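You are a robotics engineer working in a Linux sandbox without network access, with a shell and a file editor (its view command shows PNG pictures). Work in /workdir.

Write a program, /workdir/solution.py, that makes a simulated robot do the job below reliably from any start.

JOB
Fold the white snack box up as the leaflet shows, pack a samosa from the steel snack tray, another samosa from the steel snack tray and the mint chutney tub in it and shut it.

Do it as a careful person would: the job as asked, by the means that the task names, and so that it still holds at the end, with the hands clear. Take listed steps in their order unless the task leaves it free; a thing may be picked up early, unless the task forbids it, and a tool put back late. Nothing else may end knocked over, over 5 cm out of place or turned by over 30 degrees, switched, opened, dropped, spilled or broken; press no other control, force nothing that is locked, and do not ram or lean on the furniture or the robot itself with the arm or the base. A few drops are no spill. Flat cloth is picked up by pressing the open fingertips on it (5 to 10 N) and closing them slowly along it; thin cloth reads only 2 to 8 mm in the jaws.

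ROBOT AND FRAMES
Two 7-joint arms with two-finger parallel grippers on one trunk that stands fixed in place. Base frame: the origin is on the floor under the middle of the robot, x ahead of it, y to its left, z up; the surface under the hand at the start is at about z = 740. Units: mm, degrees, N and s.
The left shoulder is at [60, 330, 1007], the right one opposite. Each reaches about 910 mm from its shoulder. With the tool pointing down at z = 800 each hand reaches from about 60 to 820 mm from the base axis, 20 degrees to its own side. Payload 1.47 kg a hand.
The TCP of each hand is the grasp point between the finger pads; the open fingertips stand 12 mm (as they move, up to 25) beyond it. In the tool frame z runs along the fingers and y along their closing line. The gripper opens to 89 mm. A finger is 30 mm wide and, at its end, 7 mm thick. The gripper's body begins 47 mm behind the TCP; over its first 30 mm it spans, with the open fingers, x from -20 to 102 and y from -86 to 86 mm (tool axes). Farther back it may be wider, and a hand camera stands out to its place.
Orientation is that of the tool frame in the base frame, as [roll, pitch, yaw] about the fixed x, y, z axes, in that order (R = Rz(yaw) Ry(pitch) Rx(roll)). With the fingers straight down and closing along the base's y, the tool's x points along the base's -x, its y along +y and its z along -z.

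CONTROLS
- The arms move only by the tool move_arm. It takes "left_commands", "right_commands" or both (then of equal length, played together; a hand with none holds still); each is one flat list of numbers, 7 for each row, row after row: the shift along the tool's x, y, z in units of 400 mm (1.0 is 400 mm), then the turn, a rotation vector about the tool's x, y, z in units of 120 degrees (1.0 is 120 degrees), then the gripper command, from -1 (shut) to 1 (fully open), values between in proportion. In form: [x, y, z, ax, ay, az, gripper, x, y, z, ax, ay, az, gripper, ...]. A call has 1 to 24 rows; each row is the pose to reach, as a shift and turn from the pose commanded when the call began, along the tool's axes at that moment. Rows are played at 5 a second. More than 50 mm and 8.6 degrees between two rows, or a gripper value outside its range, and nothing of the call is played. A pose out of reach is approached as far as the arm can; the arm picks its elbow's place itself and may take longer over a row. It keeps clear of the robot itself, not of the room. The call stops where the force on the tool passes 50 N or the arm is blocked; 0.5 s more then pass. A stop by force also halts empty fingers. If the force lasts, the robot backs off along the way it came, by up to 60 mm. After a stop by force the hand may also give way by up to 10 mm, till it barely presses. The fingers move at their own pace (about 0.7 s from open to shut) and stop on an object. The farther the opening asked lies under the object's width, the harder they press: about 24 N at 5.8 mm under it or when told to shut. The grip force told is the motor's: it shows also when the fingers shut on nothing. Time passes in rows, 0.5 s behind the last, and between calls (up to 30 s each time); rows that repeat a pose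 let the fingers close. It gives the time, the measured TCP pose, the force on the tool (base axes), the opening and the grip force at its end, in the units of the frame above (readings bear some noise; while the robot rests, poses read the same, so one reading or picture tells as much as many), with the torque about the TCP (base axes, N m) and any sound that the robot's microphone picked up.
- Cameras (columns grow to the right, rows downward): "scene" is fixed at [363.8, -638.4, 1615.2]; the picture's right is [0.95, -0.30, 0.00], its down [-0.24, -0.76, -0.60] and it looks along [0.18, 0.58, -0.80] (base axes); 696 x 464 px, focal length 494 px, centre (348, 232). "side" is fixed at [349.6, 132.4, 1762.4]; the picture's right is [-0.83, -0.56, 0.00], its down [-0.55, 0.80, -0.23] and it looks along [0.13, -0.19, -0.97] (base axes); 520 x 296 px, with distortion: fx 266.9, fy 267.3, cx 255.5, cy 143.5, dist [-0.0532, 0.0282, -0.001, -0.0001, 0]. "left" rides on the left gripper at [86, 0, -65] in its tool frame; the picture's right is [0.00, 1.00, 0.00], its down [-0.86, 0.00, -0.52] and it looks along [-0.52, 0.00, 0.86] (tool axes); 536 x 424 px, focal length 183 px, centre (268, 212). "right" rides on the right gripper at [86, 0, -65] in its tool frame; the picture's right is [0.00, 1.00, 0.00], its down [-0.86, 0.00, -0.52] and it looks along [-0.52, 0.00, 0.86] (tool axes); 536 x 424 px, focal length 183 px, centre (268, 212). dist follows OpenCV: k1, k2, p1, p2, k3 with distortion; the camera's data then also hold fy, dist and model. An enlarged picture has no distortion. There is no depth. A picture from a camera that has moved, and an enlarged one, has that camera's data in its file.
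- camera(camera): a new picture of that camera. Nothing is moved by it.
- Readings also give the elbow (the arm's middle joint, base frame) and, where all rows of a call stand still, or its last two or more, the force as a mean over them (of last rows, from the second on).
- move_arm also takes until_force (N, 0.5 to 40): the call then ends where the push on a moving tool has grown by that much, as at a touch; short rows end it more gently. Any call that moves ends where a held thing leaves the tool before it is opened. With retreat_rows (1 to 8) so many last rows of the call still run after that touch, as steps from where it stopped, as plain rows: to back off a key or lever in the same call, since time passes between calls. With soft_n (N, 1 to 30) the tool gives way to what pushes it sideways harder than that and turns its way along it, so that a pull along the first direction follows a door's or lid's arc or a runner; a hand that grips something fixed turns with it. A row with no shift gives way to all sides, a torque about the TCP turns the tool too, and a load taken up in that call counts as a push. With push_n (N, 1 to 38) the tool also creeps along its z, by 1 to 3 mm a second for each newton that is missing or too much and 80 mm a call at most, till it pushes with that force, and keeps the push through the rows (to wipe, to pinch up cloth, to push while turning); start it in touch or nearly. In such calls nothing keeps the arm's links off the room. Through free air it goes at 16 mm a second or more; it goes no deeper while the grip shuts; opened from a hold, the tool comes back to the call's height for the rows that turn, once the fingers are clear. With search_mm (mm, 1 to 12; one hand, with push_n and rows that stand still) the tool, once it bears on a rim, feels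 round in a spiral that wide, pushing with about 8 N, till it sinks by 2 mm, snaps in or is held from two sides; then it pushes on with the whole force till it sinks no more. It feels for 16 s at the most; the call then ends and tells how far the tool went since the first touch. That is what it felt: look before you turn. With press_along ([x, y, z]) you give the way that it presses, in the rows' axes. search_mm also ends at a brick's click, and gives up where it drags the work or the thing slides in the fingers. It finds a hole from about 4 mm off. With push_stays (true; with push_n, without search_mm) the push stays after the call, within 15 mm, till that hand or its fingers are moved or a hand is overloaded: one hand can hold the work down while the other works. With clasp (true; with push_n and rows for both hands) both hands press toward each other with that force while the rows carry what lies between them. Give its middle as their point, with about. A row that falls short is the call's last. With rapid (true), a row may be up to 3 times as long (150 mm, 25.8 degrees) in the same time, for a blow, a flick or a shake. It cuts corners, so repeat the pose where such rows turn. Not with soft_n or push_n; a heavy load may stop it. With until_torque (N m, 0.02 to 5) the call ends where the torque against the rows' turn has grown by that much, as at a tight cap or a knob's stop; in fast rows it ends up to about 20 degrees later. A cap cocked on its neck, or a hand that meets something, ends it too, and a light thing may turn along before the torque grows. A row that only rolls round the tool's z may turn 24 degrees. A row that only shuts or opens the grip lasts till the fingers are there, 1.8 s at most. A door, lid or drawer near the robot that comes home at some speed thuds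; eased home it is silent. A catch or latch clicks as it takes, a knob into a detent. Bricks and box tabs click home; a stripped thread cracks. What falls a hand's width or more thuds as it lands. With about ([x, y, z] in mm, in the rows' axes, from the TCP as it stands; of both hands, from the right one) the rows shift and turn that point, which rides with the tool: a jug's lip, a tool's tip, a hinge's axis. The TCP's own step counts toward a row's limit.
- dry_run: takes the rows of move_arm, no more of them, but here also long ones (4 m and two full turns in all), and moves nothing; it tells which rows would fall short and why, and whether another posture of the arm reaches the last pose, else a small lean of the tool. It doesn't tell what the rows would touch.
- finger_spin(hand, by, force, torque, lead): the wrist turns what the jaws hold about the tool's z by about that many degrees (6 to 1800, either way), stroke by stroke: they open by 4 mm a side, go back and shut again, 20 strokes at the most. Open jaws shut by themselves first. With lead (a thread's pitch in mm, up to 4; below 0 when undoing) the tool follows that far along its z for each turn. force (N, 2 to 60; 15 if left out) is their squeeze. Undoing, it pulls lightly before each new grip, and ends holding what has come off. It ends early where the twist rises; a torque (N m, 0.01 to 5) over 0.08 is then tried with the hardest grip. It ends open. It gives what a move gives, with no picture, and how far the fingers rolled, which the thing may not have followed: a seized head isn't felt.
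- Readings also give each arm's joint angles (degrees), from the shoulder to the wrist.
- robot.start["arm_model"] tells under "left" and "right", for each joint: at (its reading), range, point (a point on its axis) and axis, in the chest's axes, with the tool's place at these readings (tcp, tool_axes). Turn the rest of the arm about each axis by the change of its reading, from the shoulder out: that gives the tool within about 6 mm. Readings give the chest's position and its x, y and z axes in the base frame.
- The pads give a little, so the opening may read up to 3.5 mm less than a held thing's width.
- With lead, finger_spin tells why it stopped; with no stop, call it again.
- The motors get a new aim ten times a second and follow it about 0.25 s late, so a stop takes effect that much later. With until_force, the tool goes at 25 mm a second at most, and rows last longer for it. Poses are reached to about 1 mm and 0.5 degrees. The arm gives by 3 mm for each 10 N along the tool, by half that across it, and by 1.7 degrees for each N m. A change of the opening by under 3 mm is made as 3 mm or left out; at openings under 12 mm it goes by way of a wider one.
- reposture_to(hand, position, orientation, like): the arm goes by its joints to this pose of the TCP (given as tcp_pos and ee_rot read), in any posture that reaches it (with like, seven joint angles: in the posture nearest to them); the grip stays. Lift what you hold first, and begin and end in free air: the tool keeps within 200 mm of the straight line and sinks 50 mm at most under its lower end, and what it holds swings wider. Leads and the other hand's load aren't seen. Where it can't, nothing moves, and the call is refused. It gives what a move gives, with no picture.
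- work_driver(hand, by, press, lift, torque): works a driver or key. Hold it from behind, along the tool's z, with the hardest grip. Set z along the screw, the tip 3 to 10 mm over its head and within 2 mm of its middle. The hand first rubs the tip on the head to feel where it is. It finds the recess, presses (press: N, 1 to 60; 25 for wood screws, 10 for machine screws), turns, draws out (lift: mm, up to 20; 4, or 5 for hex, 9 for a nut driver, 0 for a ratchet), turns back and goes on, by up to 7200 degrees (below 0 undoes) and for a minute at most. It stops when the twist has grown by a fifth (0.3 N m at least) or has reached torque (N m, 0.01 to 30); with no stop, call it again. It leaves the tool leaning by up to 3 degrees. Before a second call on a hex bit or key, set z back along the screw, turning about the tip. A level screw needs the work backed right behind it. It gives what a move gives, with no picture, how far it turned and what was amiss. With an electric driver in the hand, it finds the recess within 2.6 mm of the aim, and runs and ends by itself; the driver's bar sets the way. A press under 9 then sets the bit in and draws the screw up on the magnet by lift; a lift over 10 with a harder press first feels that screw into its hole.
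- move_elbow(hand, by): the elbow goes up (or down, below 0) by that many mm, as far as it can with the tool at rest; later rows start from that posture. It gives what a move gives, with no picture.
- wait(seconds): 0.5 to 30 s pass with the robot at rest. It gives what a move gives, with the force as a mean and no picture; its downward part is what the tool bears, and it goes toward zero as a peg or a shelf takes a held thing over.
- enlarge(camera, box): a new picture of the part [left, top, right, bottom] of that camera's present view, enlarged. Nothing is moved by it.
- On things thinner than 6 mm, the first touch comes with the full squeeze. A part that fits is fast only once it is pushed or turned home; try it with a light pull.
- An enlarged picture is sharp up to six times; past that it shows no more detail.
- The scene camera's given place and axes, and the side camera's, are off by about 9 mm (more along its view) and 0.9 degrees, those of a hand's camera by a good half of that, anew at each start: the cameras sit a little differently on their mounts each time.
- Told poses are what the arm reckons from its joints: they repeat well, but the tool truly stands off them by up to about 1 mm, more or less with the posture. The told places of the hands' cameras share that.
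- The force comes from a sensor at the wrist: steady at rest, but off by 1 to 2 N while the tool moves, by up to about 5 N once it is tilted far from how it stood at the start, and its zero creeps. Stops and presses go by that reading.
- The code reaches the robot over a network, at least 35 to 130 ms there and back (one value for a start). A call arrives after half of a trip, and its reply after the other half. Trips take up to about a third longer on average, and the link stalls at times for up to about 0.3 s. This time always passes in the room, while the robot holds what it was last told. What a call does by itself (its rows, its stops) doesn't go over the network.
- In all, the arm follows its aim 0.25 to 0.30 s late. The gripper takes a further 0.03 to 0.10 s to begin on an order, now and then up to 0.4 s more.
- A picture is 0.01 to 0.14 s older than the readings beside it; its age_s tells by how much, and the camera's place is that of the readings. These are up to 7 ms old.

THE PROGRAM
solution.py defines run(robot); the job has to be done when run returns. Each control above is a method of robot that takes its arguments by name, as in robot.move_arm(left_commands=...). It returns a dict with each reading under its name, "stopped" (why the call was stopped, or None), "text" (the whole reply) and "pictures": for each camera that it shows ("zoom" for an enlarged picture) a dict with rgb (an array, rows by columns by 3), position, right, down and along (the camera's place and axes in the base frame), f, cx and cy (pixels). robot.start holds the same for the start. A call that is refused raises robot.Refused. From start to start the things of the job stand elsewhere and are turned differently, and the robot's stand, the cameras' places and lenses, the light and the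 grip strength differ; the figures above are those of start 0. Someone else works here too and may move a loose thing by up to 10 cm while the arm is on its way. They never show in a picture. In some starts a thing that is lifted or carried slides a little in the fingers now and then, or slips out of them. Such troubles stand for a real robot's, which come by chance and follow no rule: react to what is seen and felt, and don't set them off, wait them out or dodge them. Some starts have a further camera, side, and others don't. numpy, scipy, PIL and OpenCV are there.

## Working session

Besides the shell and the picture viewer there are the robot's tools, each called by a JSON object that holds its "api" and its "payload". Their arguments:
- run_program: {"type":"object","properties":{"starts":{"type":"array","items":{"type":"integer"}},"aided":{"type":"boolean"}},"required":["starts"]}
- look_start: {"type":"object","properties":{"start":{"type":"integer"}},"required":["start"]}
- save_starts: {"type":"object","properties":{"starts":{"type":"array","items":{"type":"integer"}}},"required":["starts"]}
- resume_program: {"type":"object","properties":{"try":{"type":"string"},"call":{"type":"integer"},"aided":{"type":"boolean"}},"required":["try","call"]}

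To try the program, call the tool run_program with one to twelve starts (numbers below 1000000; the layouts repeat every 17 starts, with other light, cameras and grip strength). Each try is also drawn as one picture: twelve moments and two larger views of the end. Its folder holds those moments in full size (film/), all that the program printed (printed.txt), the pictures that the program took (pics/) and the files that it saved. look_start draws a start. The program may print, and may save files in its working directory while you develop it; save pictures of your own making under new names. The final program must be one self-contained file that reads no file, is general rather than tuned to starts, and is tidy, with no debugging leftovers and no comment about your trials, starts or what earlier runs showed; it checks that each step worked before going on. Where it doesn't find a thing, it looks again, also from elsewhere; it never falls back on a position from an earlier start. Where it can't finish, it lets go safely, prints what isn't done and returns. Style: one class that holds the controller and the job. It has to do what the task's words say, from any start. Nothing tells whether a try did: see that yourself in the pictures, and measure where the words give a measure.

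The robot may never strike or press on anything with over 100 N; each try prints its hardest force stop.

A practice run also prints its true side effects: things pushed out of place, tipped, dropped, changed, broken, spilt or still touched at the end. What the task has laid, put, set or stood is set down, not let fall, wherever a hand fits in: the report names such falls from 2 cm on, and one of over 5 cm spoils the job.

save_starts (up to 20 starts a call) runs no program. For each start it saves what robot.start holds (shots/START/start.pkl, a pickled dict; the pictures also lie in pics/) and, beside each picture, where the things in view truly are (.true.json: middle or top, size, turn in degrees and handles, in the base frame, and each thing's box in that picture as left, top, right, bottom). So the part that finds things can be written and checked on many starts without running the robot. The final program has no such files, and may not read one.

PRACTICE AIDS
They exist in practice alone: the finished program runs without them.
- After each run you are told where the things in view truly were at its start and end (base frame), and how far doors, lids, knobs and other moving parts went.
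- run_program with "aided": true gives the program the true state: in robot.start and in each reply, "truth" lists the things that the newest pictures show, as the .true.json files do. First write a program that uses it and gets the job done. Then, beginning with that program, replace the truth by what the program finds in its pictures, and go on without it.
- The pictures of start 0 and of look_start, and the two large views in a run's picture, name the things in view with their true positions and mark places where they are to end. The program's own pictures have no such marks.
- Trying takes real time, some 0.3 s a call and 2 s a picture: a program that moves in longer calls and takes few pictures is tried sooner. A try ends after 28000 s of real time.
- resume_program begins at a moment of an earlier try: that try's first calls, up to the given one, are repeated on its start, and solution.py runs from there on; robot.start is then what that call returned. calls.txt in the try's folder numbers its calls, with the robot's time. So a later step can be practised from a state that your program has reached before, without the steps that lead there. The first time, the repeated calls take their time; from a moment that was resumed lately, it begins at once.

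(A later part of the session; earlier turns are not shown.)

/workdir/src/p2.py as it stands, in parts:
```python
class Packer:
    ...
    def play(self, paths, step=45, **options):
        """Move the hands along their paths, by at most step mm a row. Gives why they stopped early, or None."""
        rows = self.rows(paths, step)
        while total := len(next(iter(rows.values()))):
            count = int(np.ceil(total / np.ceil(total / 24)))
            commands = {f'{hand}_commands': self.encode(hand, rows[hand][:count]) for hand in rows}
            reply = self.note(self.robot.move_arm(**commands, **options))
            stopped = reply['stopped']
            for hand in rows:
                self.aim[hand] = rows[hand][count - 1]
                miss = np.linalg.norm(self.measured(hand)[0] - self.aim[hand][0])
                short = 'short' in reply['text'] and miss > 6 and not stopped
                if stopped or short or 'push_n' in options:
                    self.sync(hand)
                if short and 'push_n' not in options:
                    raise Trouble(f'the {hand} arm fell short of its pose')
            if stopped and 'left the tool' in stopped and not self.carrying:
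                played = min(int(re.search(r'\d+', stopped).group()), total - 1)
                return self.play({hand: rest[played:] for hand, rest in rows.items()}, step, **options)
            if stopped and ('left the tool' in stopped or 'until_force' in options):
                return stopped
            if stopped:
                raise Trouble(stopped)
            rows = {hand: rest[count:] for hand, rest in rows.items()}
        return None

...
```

View /workdir/v/a.png

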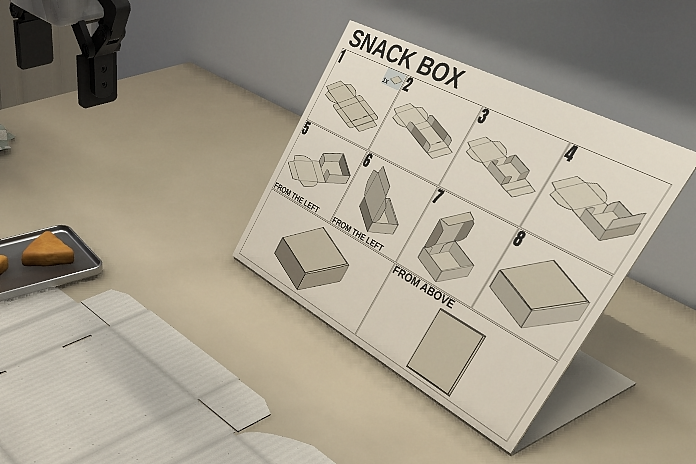

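```bash
cd /workdir; grep -h "raise_back\|swing_lid\| shut" runs/074_start57/trace.txt | grep -v camera | sed 's/move_arm//; s/front:.*inn:[0-9]*//; s/NS.*@/@/; s/j\[[^]]*\]//g' | cut -c1-190; grep -h " fold" runs/074_start57/trace.txt | grep -v camera | grep "inn" | grep -v "NW\|FW\|fold_front" | sed 's/move_arm//; s/front:.*inn:[0-9]*//; s/NS.*@/@/; s/j\[[^]]*\]//g; s/| l [^|]*| r/| r/' | cut -c1-120 | head -14
```

```text
253 548s raise_back>inspect>hover>settle  | l [ -0.7 -45.3   1.9] F[ 1.2 -1.2 15.1] w46.8/3  | r [  0.4 261.8 138.1] F[0.3 0.1 0. ] w88.8/0  ||  flap:85 @536,-72,187
255 552s raise_back>travel  | l [ -3.2 -44.5   1.9] F[ 1.3 -1.2 15.2] w46.8/3  | r [-82.7 225.4  66.3] F[0.6 0.6 0.4] w35.5/0  ||  flap:85 @536,-72,187
256 553s raise_back  | l [ -3.2 -44.5   1.9] F[ 1.4 -1.5 15.6] w46.8/3  | r [-89.6 225.   23.2] F[0.4 0.7 0.5] w35.5/0  ||  flap:85 @536,-72,187
257 554s raise_back  | l [ -3.2 -44.4   1.9] F[ 1.3 -1.2 15.1] w46.8/3  | r [-89.2 225.5  22.8] F[-0.3  0.9  0.3] w1.9/24  ||  flap:85 @535,-72,187
258 557s raise_back  | l [ -3.2 -44.2   1.9] F[ 1.  -0.9 15. ] w46.8/3  | r [-89.2 191.4  96.7] F[ 0.5  0.3 -2.2] w1.9/24  ||  lid:1 flap:85 @535,-73,187
259 561s raise_back  | l [ -3.  -43.9   2.1] F[ 1.3 -0.4 14.9] w46.8/3  | r [-89.3 121.3 141.9] F[-0.3  0.4 -2.7] w1.9/24  ||  back:66 lid:-1 flap:85 @535,-73,187
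260 563s raise_back>wait wait | l [ -2.9 -43.9   2.1] F[ 1.1 -0.4 14.8] w46.8/3  | r [-89.1 121.5 141.9] F[-0.6  0.4 -2.6] w1.9/24  ||  back:66 lid:-1 flap:85 @535,-73,187
261 566s raise_back  | l [ -2.8 -44.1   2. ] F[ 1.  -0.6 15. ] w46.8/3  | r [-90.  206.3  77.3] F[0.3 2.7 1.4] w1.9/24  ||  back:66 lid:-2 flap:85 @536,-73,187
262 568s raise_back  | l [ -3.  -44.1   2. ] F[ 1.3 -0.4 14.9] w46.8/3  | r [-90.  206.1  76.5] F[ 0.2  0.4 -0.2] w36.0/0  ||  back:66 lid:-2 flap:85 @536,-73,187
263 569s raise_back  | l [ -3.  -44.1   2. ] F[ 1.3 -0.5 15. ] w46.8/3  | r [-82.1 186.9 124.7] F[0.3 0.4 0. ] w36.0/0  ||  back:66 lid:-2 flap:85 @536,-73,187
264 572s raise_back>travel  | l [ -3.  -44.1   2. ] F[ 1.4 -0.3 15.2] w46.8/3  | r [  0.3 318.   10.4] F[0.6 0.6 0.3] w16.1/0  ||  back:66 lid:-2 flap:85 @536,-73,187
265 577s raise_back  | l [ -2.9 -44.    2. ] F[ 0.9  0.2 14.6] w46.8/2  | r [  0.2 221.2 125.9] F[0.4 0.9 0.2] w16.1/0  ||  back:66 lid:3 flap:85 @536,-73,187
266 581s raise_back  | l [ -2.9 -44.    2. ] F[ 1.4 -0.2 15. ] w46.8/3  | r [  0.1  93.3 176.7] F[0.5 1.3 0.2] w16.1/0  ||  back:66 lid:8 flap:85 @536,-73,187
267 584s raise_back>wait wait | l [ -2.9 -44.    2. ] F[ 1.3 -0.1 14.9] w46.8/3  | r [  0.2  93.5 176.7] F[0.5 1.3 0.4] w16.1/0  ||  back:66 lid:8 flap:85 @536,-73,187
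268 589s raise_back  | l [ -3. -44.   2.] F[ 1.2 -0.6 14.8] w46.8/3  | r [ -0.1 317.5  10.1] F[0.4 0.2 0.3] w16.1/0  ||  back:66 flap:85 @536,-73,187
269 590s raise_back>release>rise>settle  | l [ -0.7 -45.4  67.8] F[0.3 0.2 0.6] w45.6/0  ||  back:66 flap:85 @535,-72,187 STOP stopped in row 3 (left hand): the held thing left the tool; the
270 591s raise_back>release>rise>settle  | l [ -3.  -44.3 102.4] F[0.6 0.  0.9] w45.6/0  ||  back:66 flap:85 @535,-72,187
271 594s raise_back>park>hover>settle  | r [ -0.3 340.2 178. ] F[ 0.2  0.1 -0.1] w88.8/0  ||  back:31 flap:85 @535,-72,187
272 595s raise_back>inspect>hover>settle  | l [ -0.2  19.4 177.5] F[0.6 0.1 0.7] w88.8/0  ||  back:31 flap:85 @535,-72,187
347 730s shut>swing_lid>travel  | l [   0.2 -113.8   69.3] F[0.5 0.4 0.4] w39.6/0  ||  back:31 flap:85 @534,-69,187
349 732s shut>swing_lid  | l [   0.  -114.7   34.8] F[0.4 0.5 0.3] w39.6/0  ||  back:31 flap:85 @534,-69,187
350 734s shut>swing_lid  | l [ -0.2 -94.9  34.7] F[0.4 0.1 1. ] w39.6/0  ||  back:31 flap:85 @534,-69,187
351 737s shut>swing_lid>travel  | r [  0.5 317.9  10.1] F[0.3 0.5 0.4] w16.1/0  ||  back:31 flap:85 @534,-69,187
352 742s shut>swing_lid  | r [  0.2 206.3 137.7] F[0.4 0.6 0.1] w16.1/0  ||  back:31 lid:2 flap:85 @534,-69,187
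353 746s shut>swing_lid  | r [ -0.1  -7.8 121.8] F[0.7 0.6 0.9] w16.1/0  ||  back:90 lid:55 flap:85 @534,-69,187
354 748s shut>swing_lid  | l [   0.4 -129.5   79.4] F[0.7 0.3 0.1] w39.6/0  ||  back:90 lid:54 flap:85 @534,-69,187
355 749s shut>swing_lid  | l [   0.2 -129.6   79. ] F[ 0.7  0.1 -0.1] w39.6/0  | r [ -0.3 -13.5 112.6] F[0.1 1.  0.6] w16.1/0  ||  back:90 lid:60 flap:85 @534,-69,187
356 750s shut>swing_lid  | l [   0.2 -129.6   79. ] F[0.6 0.1 0.1] w39.6/0  | r [  0.5 -21.   97. ] F[0.4 0.1 1.4] w16.1/0  ||  back:90 lid:70 flap:85 @534,-69,187
357 753s shut>swing_lid  | l [  0.3 -78.9  78.4] F[ 0.8 -0.6  0.1] w39.6/0  | r [ -0.1 -20.   97.2] F[0.6 1.  1.3] w16.1/0  ||  back:90 lid:70 flap:110 @534,-69,187
358 754s shut>swing_lid  | l [  0.2 -81.6  68.9] F[ 0.4 -0.6  0.1] w39.6/0  | r [ -0.1 -23.1  89.4] F[0.3 1.2 1.5] w16.1/0  ||  back:90 lid:75 flap:109 @534,-69,187
359 756s shut>swing_lid  | l [  0.2 -83.9  60.4] F[ 0.5 -0.8  0. ] w39.6/0  | r [ -0.3 -25.2  81.1] F[0.3 1.2 1.6] w16.1/0  ||  back:90 lid:80 flap:106 @534,-69,187
360 758s shut>swing_lid  | l [   0.3 -183.8   85.2] F[ 0.4 -0.   0. ] w39.6/0  ||  back:90 lid:80 flap:97 @534,-69,187
361 759s shut  | r [ -0.1 -27.   57.2] F[ 0.4 -0.1  2. ] w15.6/0  ||  back:90 lid:92 flap:88 @534,-69,187
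362 761s shut>press  | r [ -0.2 -27.   57.1] F[1.9 0.6 4.9] w16.1/0  ||  back:90 lid:92 flap:88 @534,-69,187
363 763s shut>press  | r [ -0.7 -27.3  56.9] F[2.1 1.  9. ] w16.1/0  ||  back:90 lid:92 flap:88 @535,-69,187
364 765s shut>press  | r [ -1.7 -27.9  56.4] F[ 4.9  3.  17.4] w16.8/2  ||  back:90 lid:92 flap:88 @535,-69,187
365 770s shut>wait wait | l [   0.4 -184.    85.5] F[ 0.4  0.1 -0.1] w39.6/0  | r [ -1.9 -28.   56.4] F[ 4.4  2.6 17. ] w16.3/2  ||  back:90 lid:92 flap:88 @536,-68,187
366 774s shut  | r [  1.   -1.8 119.6] F[0.5 0.4 0.2] w16.1/0  ||  back:88 lid:93 flap:87 @535,-68,187
367 777s shut>park>hover>settle  | r [  0.1 339.7 167.6] F[-0.1 -0.3  0.5] w88.8/0  ||  back:88 lid:93 flap:87 @535,-68,187
368 777s shut>park>hover>settle  | r [ -0.3 340.1 177.5] F[0.2 0.1 0.1] w88.8/0  ||  back:88 lid:93 flap:87 @535,-68,187
369 786s shut>wait wait | l [   0.1 -183.9   85.3] F[0.4 0.2 0.3] w39.6/0  | r [ -0.4 340.1 177.6] F[ 0.1 -0.   0.2] w88.8/0  ||  back:88 lid:93 flap:87 @535,-68,187
370 788s shut>hover>settle  | l [   0.3 -129.6  177.6] F[ 0.8  0.2 -0.1] w88.8/0  ||  back:88 lid:93 flap:87 @535,-68,187
190 412s fold>inspect>hover>settle  | r [  0.1 261.5 138.1] F[0.5 0.6 0.1] w88.8/0  ||  @538,-76,187
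192 415s fold>pry>travel  | r [ -0.5 356.9   7.2] F[0.1 0.5 0.1] w16.1/0  ||  @538,-76,187
193 417s fold>pry  | r [ -0.3 356.8   3.5] F[ 0.7 -0.6  2.7] w16.1/0  ||  @538,-76,187 STOP stopped in row 7 (right hand
194 419s fold>pry>press  | r [ -0.  351.6   3.6] F[-1.   4.7  0.4] w16.1/0  ||  @538,-76,187
195 422s fold>pry  | r [ -0.  349.8  16.3] F[-1.7  6.5 -0.3] w16.1/0  ||  flap:15 @538,-76,187
196 425s fold>pry  | r [ -0.1 344.6  28.3] F[-0.6  6.3  1.3] w16.1/0  ||  flap:31 @538,-76,187
197 426s fold>pry  | r [ -0.1 353.1  23. ] F[ 0.3  0.3 -0.1] w16.1/0  ||  flap:10 @538,-76,187
198 427s fold>pry>settle  | r [  0.1 353.4  13.1] F[-0.   0.4  0.2] w16.1/0  ||  flap:10 @538,-76,187
199 428s fold>pry>settle  | r [ -0.3 356.9  12.8] F[0.  0.2 0.1] w16.1/0  ||  flap:10 @538,-76,187
200 429s fold  | r [ -0.2 353.2   5.1] F[ 0.4  0.5 -0.4] w16.1/0  ||  flap:10 @538,-76,187
201 433s fold  | r [ -0.6 329.1  33.1] F[0.2 3.4 1.9] w16.1/0  ||  flap:59 @538,-76,187
202 437s fold  | r [ -0.  269.7  24.6] F[0.1 0.7 1.1] w16.1/0  ||  flap:146 @538,-76,187
203 441s fold>wait wait | r [  0.  269.8  24.5] F[0.3 0.9 0.9] w16.1/0  ||  flap:146 @538,-76,187
204 443s fold>wait wait | r [  0.  269.8  24.5] F[0.3 1.  0.9] w16.1/0  ||  flap:146 @538,-76,187
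```

```bash
cd /workdir; ls; wc -l src/*.py; cat src/p1*.py
```

```text
dev
pics
runs
shots
solution.py
src
start0
t_geo.py
t_list.py
tile.py
v
    4 src/end.py
  235 src/p1.py
  182 src/p2.py
  167 src/p3.py
  215 src/p4.py
  177 src/p5.py
  283 src/p6.py
  174 src/p7.py
 1437 total
"""Fold a snack box from its flat blank, pack two samosas and a chutney tub in it, and shut it.

Lengths are in mm, angles in degrees and forces in N. The box frame has its origin on the counter
under the middle of the floor, x toward the robot, y toward the lid and z up. Headings in that
frame count from x toward y.
"""
import re
from types import SimpleNamespace

import cv2
import numpy as np
from scipy import ndimage
from scipy.optimize import least_squares
from scipy.spatial.transform import Rotation

HANDS = ('left', 'right')
COUNTER = 740.0
UP = np.array([0.0, 0.0, 1.0])


def other_hand(hand):
    return HANDS[hand == 'left']


def vec(*values):
    return np.array(values, float)


def unit(v):
    return v / np.linalg.norm(v, axis=-1, keepdims=True)


def cos(angle):
    return np.cos(np.radians(angle))


def sin(angle):
    return np.sin(np.radians(angle))


def wrap(angle):
    return (angle + 180) % 360 - 180


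def way(angle):
    """The level unit vector with this heading."""
    return vec(cos(angle), sin(angle), 0)


def heading(v):
    return np.degrees(np.arctan2(v[1], v[0]))


def turn(axis, angle):
    return Rotation.from_rotvec(unit(np.asarray(axis, float)) * np.radians(angle)).as_matrix()


def tip_length(opening):
    """How far the fingertips stand beyond the TCP; they swing forward as they close."""
    return np.sqrt(55 ** 2 - (opening / 2 - 9) ** 2) - 30


ROUND = np.array([way(angle) for angle in range(0, 360, 6)])


def blank_panels():
    """The flat blank: name -> (parent, point on the crease, heading away from it, outline)."""
    def whole(*half):
        return list(half) + [(-x, y) for x, y in reversed(half)]

    panels = {
        'floor': (None, (0, 0), 0, whole((96, -79.6), (96, 79.6))),
        'front wall': ('floor', (0, -79.6), -90, whole((96, -79.6), (96, -135.8))),
        'wall top': ('front wall', (0, -135.8), -90, whole((94, -135.8), (94, -140.5))),
        'inner wall': ('wall top', (0, -140.5), -90, whole(
            (94, -140.5), (91, -193.8), (69, -193.8), (67, -196), (37, -196), (35, -193.8))),
        'back wall': ('floor', (0, 79.6), 90, whole((96, 79.6), (96, 135.6))),
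        'lid': ('back wall', (0, 135.6), 90, whole((92.5, 135.6), (92.5, 287))),
        'flap': ('lid', (0, 287), 90, whole((89, 287), (76.8, 336.8))),
    }
    ear = [(98, 77.2), (150.7, 77.2), (150.7, 116.3), (140.5, 136.3), (98, 136.3)]
    wing = [(92.5, 140), (100, 142), (112, 148.5), (123, 161), (135, 179), (141.8, 196), (141.8, 264.2), (92.5, 283.7)]
    for name, sx in (('near', 1), ('far', -1)):
        side = [(96, -77.2), (152, -77.2), (152, 77.2), (96, 77.2)]
        panels[f'{name} side'] = ('floor', (96 * sx, 0), 90 - 90 * sx, [(x * sx, y) for x, y in side])
        panels[f'{name} wing'] = ('lid', (92.5 * sx, 0), 90 - 90 * sx, [(x * sx, y) for x, y in wing])
        for end, sy in (('back', 1), ('front', -1)):
            panels[f'{name} {end} ear'] = (f'{name} side', (0, 77.2 * sy), 90 * sy, [(x * sx, y * sy) for x, y in ear])
    return panels


PANELS = blank_panels()
NAMES = list(PANELS)

# What the pictures are fitted to: the box's x, y and yaw, each crease's angle, each camera's mounting error,
# and how far each arm stands off the place that it reckons.
POSE = slice(0, 3)
CREASE = {name: 3 + i for i, name in enumerate(NAMES)}
LID = [CREASE['back wall'], CREASE['lid']]
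MOUNT = {'left': slice(-16, -10), 'right': slice(-10, -4)}
OFFSET = {'left': [-4, -3], 'right': [-2, -1]}
STATE_SIZE = 3 + len(NAMES) + 16


def panel_chart():
    """A map of the flat blank, two cells a mm, that holds each panel's number (-1 off the card)."""
    chart = np.full((1200, 1200), -1, np.int16)
    for i, name in enumerate(NAMES):
        cells = (np.array(PANELS[name][3]) + (300, 230)) * 2
        cv2.fillPoly(chart, [np.round(cells * 8).astype(np.int32)], i, shift=3)
    return chart


CHART = panel_chart()


def panel_at(points):
    cells = np.clip(np.round((points[..., :2] + (300, 230)) * 2), 0, 1199).astype(int)
    return CHART[cells[..., 1], cells[..., 0]]


def edge_samples():
    """Points along every panel's outline, with the outward normal, and whether the card is cut there or which crease it is."""
    rows = []
    for i, name in enumerate(NAMES):
        outline = np.array(PANELS[name][3], float)
        sense = np.sign(cv2.contourArea(outline.astype(np.float32), oriented=True))
        for a, b in zip(outline, np.roll(outline, -1, axis=0)):
            count = int(np.linalg.norm(b - a) / 6)
            dx, dy = unit(b - a) * sense
            rows += [(i, *(a + (b - a) * (k + 0.5) / count), 1, dy, -dx, 0) for k in range(count)]
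    rows = np.array(rows)
    panel, point, normal = rows[:, 0].astype(int), rows[:, 1:4], rows[:, 4:7]
    neighbour = panel_at(point + 0.9 * normal)
    return SimpleNamespace(panel=panel, point=point, normal=normal, cut=neighbour < 0, crease=CREASE['floor'] + np.maximum(panel, neighbour))


EDGES = edge_samples()


def folded(state):
    """Each panel's rotation and shift from the flat blank to the box frame."""
    rotations, shifts = [np.eye(3)], [np.zeros(3)]
    for name in NAMES[1:]:
        parent, point, away, _ = PANELS[name]
        i, pivot = NAMES.index(parent), vec(*point, 1)
        fold = turn(way(away - 90), state[CREASE[name]])
        rotations.append(rotations[i] @ fold)
        shifts.append(shifts[i] + rotations[i] @ (pivot - fold @ pivot))
    return np.array(rotations), np.array(shifts)


def pixels(image, uv):
    """The image's values at these (column, row) places, interpolated."""
    flat = uv.reshape(-1, 2).astype(np.float32)
    padded = np.resize(flat, (len(flat) // 512 + 1, 512, 2))
    values = cv2.remap(image, padded, None, cv2.INTER_LINEAR, borderMode=cv2.BORDER_REPLICATE)
    return values.reshape(-1, *image.shape[2:])[:len(flat)].reshape(uv.shape[:-1] + image.shape[2:])


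def signed_distance(mask):
    return ndimage.distance_transform_edt(mask) - ndimage.distance_transform_edt(~mask)


MAP_CELL = 4
MAP = np.dstack(np.meshgrid(np.arange(100, 1000, MAP_CELL), np.arange(-800, 700, MAP_CELL), COUNTER, indexing='ij'))


def stage_needs():
    """What each stage of the job asks of the place where the box lies, in the box frame.

    hold: which hand pins the card, at what y, with what force and lean.
    front, lid: where that hand's wrist goes, as (x, y, the camera's heading).
    clear: circles (x, y, radius) that the fingers need free. firm: the same, where they bear on the counter.
    raises: the panels that no longer lie on the counter after it.
    """
    on_floor, on_lid = (0, -55, -90), (0, 73, -90)
    ears = [(x, y) for x in (-125, 125) for y in (60, 160)]
    stages = {
        'sides': dict(
            hold=('front', -70, 24, 0), front=[on_floor], lid=[(167, 5, 180), (110, 5, 180), (-135, 35, 180)],
            clear=[(-174, 10, 24), (174, 10, 24)], firm=[(157, 5, 10)], raises=('side', ' ear')),
        'back ears': dict(
            hold=('front', -70, 24, 0), front=[on_floor], lid=[(x, y, 90) for x, y in ears],
            clear=[(-125, 150, 28), (125, 150, 28)]),
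        'front ears': dict(
            hold=('lid', 70, 24, 0), front=[(x, -y, -90) for x, y in ears], lid=[(0, 55, 90)],
            clear=[(-125, -150, 28), (125, -150, 28)]),
        'front wall': dict(
            hold=('lid', 70, 24, 0), front=[(0, -210, -90), (0, -50, -90), (0, -30, 180), (170, -77, 180)], lid=[(0, 55, 90)],
            clear=[(0, -218, 26)], firm=[(0, -199, 12)], raises=('front wall', 'wall top', 'inner wall')),
        'flap': dict(
            hold=('front', 152, 30, 20), front=[on_lid], lid=[(0, 352, 90), (0, 255, 90)],
            clear=[(0, 360, 26)], firm=[(0, 342, 12)], raises=('flap',)),
        'far wing': dict(
            hold=('front', 152, 30, 20), front=[on_lid], lid=[(-130, 250, 180)], clear=[(-164, 250, 24)], raises=('far wing',)),
        'near wing': dict(
            hold=('front', 152, 30, 20), front=[on_lid], lid=[(157, 250, 180), (100, 250, 180)],
            clear=[(164, 250, 24)], firm=[(147, 250, 10)], raises=('near wing',)),
        'back wall': dict(
            hold=('front', -60, 15, 0), front=[on_floor], lid=[(-92, 380, 90), (0, 440, 90), (-92, 30, 90)],
            clear=[(-92, 345, 35), (0, 330, 30), (0, 425, 35)]),
        'packing': dict(front=[(-46, 14, 180), (46, 14, 180)]),
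        'lid': dict(front=[(0, -170, -90), (0, -100, -90)], lid=[(0, 440, 90), (0, 10, 90)], clear=[(0, 330, 30), (0, 425, 35)]),
    }
    needs, lying = {}, list(NAMES)
    for stage, given in stages.items():
        corners = np.concatenate([PANELS[name][3] for name in lying])
        along = EDGES.point[EDGES.cut & np.isin(EDGES.panel, [NAMES.index(name) for name in lying])][::5, :2]
        card = np.unique(np.round(np.concatenate([corners, along]) / 6) * 6, axis=0)
        needs[stage] = SimpleNamespace(
            hold=given.get('hold'), card=np.column_stack([card, np.full(len(card), 4)]),
            **{key: np.array(given.get(key, []), float).reshape(-1, 3) for key in ('front', 'lid', 'clear', 'firm')})
        lying = [name for name in lying if not name.endswith(given.get('raises', ()))]
    return needs


NEEDS = stage_needs()

# Panels that are pried off the counter and bent past their angle, since card springs back: the place on the crease,
# how far along it the blade moves on, the panel's length, how far it is first bent, and the angles it may rest at.
FOLDS = {
    'near side': ((96, 5), 45, 56, 159.5, (86, 92)),
    'far side': ((-96, 5), 45, 56, 159.5, (86, 92)),
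    'flap': ((0, 287), 0, 49.8, 146, (80, 89)),
    'far wing': ((-92.5, 250), 0, 49.3, 164, (92, 99)),
    'near wing': ((92.5, 250), 0, 49.3, 164, (92, 99)),
}
SLOTS = (('samosa', (46, 14)), ('samosa', (-46, 14)), ('chutney tub', (0, -24)))


class Trouble(Exception):
    """A step could not be done."""
```

```bash
cd /workdir; cat src/p2*.py; cat src/end.py; cat dev/mk2.sh
```

```text
class Packer:
    """The controller of both arms and the job."""

    def __init__(self, robot):
        self.robot = robot
        self.reading = robot.start
        chest = np.array(robot.start['chest position'], float)
        self.shoulder = {hand: chest + robot.start['arm_model'][hand]['point'][0] for hand in HANDS}
        self.aim = {hand: (*self.measured(hand), 89) for hand in HANDS}
        self.rest_force = {hand: np.zeros(3) for hand in HANDS}
        self.clicks = 0
        self.state = np.zeros(STATE_SIZE)
        self.handedness = 1
        self.hands = {}
        self.tint = {}
        self.to_edge = self.to_things = self.to_tray = self.tray = self.supply = None
        self.holding = self.carrying = None

    # ------------------------------------------------------------------ readings and moves

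    def note(self, reply):
        if 'left_tcp_pos' in reply:
            self.reading = reply
        self.clicks += sum(line.count('click') for line in reply['text'].splitlines() if line.startswith('heard'))
        return reply

    def measured(self, hand):
        return (np.array(self.reading[f'{hand}_tcp_pos'], float),
                Rotation.from_euler('xyz', self.reading[f'{hand}_ee_rot'], degrees=True).as_matrix())

    def sync(self, hand):
        self.aim[hand] = (*self.measured(hand), self.aim[hand][2])

    def tare(self, hand):
        self.rest_force[hand] = np.array(self.reading[f'{hand}_force'], float)

    def felt(self, hand):
        """The force on the tool since it was last tared, in base axes."""
        return self.reading[f'{hand}_force'] - self.rest_force[hand]

    def wait(self, seconds):
        self.note(self.robot.wait(seconds=seconds))

    def rows(self, paths, step):
        """Cut paths of (position, rotation, opening) into rows; a None keeps what was there before."""
        rows, last = {hand: [] for hand in paths}, {hand: self.aim[hand] for hand in paths}
        for i in range(max(map(len, paths.values()))):
            legs = {}
            for hand, path in paths.items():
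                goal = [old if new is None else new for old, new in zip(last[hand], path[min(i, len(path) - 1)])]
                legs[hand] = (last[hand], goal, Rotation.from_matrix(last[hand][1].T @ goal[1]).as_rotvec(degrees=True))
                last[hand] = goal
            need = max(max(np.linalg.norm(b[0] - a[0]) / step, np.linalg.norm(spin) / 8.4) for a, b, spin in legs.values())
            count = max(1, int(np.ceil(need - 1e-6)))
            for hand, (a, b, spin) in legs.items():
                for f in np.arange(1, count + 1) / count:
                    rotation = a[1] @ Rotation.from_rotvec(spin * f, degrees=True).as_matrix()
                    rows[hand].append((a[0] + (b[0] - a[0]) * f, rotation, a[2] + (b[2] - a[2]) * f))
        return rows

    def encode(self, hand, rows):
        origin, axes, _ = self.aim[hand]
        numbers = []
        for position, rotation, opening in rows:
            spin = Rotation.from_matrix(axes.T @ rotation).as_rotvec(degrees=True)
            numbers += [*((position - origin) @ axes / 400), *(spin / 120), np.clip(opening / 44.5 - 1, -1, 1)]
        return [float(n) for n in numbers]

    def play(self, paths, step=45, **options):
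        """Move the hands along their paths, by at most step mm a row. Gives why they stopped early, or None."""
        rows = self.rows(paths, step)
        while total := len(next(iter(rows.values()))):
            count = int(np.ceil(total / np.ceil(total / 24)))
            commands = {f'{hand}_commands': self.encode(hand, rows[hand][:count]) for hand in rows}
            reply = self.note(self.robot.move_arm(**commands, **options))
            stopped = reply['stopped']
            for hand in rows:
                self.aim[hand] = rows[hand][count - 1]
                miss = np.linalg.norm(self.measured(hand)[0] - self.aim[hand][0])
                short = 'short' in reply['text'] and miss > 6 and not stopped
                if stopped or short or 'push_n' in options:
                    self.sync(hand)
                if short and 'push_n' not in options:
                    raise Trouble(f'the {hand} arm fell short of its pose')
            if stopped and 'left the tool' in stopped and not self.carrying:
                played = min(int(re.search(r'\d+', stopped).group()), total - 1)
                return self.play({hand: rest[played:] for hand, rest in rows.items()}, step, **options)
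            if stopped and ('left the tool' in stopped or 'until_force' in options):
                return stopped
            if stopped:
                raise Trouble(stopped)
            rows = {hand: rest[count:] for hand, rest in rows.items()}
        return None

    def move(self, hand, path, step=45, **options):
        return self.play({hand: path}, step, **options)

    def press(self, hand, force, direction=-UP, rows=6, opening=None, **options):
        """Bear on something with this force."""
        along = [float(v) for v in direction @ self.aim[hand][1]]
        return self.move(hand, [(None, None, opening)] * rows, push_n=force, press_along=along, **options)

    def settle(self, hand, path):
        """Move into free air and rest there. A press leaves the robot's own aim deeper than the tool, so take it afresh."""
        self.move(hand, path + [(None, None, None)])
        goal = self.aim[hand]
        self.sync(hand)
        if np.linalg.norm(self.aim[hand][0] - goal[0]) > 3:
            self.move(hand, [goal])

    def rise(self, hand, height, opening=None):
        x, y, z = self.aim[hand][0]
        self.settle(hand, [(vec(x, y, max(z, COUNTER + height)), None, opening)])

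    def twist(self, hand, position, rotation):
        """How far the wrist is turned from having its camera away from the shoulder, and the tool's tilt."""
        tilt = Rotation.align_vectors([rotation[:, 2]], [-UP])[0]
        return wrap(heading(tilt.inv().apply(rotation[:, 0])) - heading(position - self.shoulder[hand])), tilt.as_rotvec()

    def route(self, hand, goal, height):
        """A path up, across and gently down, on which the wrist turns the way that keeps it off its stop."""
        start = self.aim[hand]
        a, b = (vec(*pose[0][:2], max(pose[0][2], COUNTER + height)) for pose in (start, goal))
        (twist_a, tilt_a), (twist_b, tilt_b) = self.twist(hand, *start[:2]), self.twist(hand, *goal[:2])
        path = [(a, None, None)]
        for f in (1 / 3, 2 / 3, 1):
            position = a + (b - a) * f
            level = self.tool_axes(heading(position - self.shoulder[hand]) + twist_a + (twist_b - twist_a) * f)
            tilt = Rotation.from_rotvec(tilt_a + (tilt_b - tilt_a) * f).as_matrix()
            path.append((position, tilt @ level, start[2] + (goal[2] - start[2]) * f))
        return path + [(goal[0] + UP * gap, goal[1], goal[2]) for gap in (30, 15, 6, 0) if gap == 0 or goal[0][2] + gap < b[2]]

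    def travel(self, hand, goal, height=125):
        return self.move(hand, self.route(hand, goal, height))

    def reposture(self, hand, position, rotation):
        """Go to a pose in free air by the joints, ending with the elbow up over the line to the tool."""
        sign = -1 if hand == 'left' else 1
        out = position - self.shoulder[hand]
        shoulder, elbow = (np.interp(np.hypot(*out[:2]), (300, 660), ends) for ends in ((-10, 50), (165, 75)))
        like = [sign * heading(out), shoulder, 0, elbow, 0, 180 - shoulder - elbow, -sign * self.twist(hand, position, rotation)[0]]
        self.note(self.robot.reposture_to(
            hand=hand, position=[float(v) for v in position], like=[float(v) for v in like],
            orientation=[float(v) for v in Rotation.from_matrix(rotation).as_euler('xyz', degrees=True)]))
        self.sync(hand)

    @staticmethod
    def tool_axes(camera_heading, nod=0):
        """Fingers down, the camera toward this heading (base frame); a nod leans the hand toward its camera."""
        x, z = way(camera_heading) * cos(nod) - UP * sin(nod), -UP * cos(nod) - way(camera_heading) * sin(nod)
        return np.column_stack([x, np.cross(z, x), z])

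    # ------------------------------------------------------------------ poses about the box

    def place(self, x, y, z):
        origin, axes = self.frame()
        return origin + axes @ vec(x, y, z)

    def in_box(self, points):
        origin, axes = self.frame()
        return (points - origin) @ axes

    def direction(self, angle):
        return self.frame()[1] @ way(angle)

    def between(self, at, camera, opening, nod=0):
        """The pose with the point midway between the fingertips at this place of the box frame."""
        axes = self.tool_axes(heading(self.direction(camera)), nod)
        return self.place(*at) - axes[:, 2] * tip_length(opening), axes, opening

    def pad(self, at, toward, camera, opening, lean=0):
        """The pose with the tip of one pad, the one toward this heading, at this place; a lean dips that pad."""
        side = self.direction(toward)
        axes = turn(np.cross(UP, side), lean) @ self.tool_axes(heading(self.direction(camera)))
        side = side * cos(lean) - UP * sin(lean)
        return self.place(*at) - side * opening / 2 - axes[:, 2] * tip_length(opening), axes, opening

    def blade(self, at, push, camera, lean=0, opening=16):
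        """The pose with the leading corners of the fingertips' narrow sides at this place; it leans the way it pushes."""
        sign = np.sign(cos(camera - push))
        position, axes, _ = self.between(at, camera, opening, lean * sign)
        return position - axes[:, 0] * 15 * sign, axes, opening


def run(robot):
    Packer(robot).run()
cd /workdir; cat src/p[1-9].py "$@" > solution.py; python3 -c "import ast;ast.parse(open('solution.py').read())"
```

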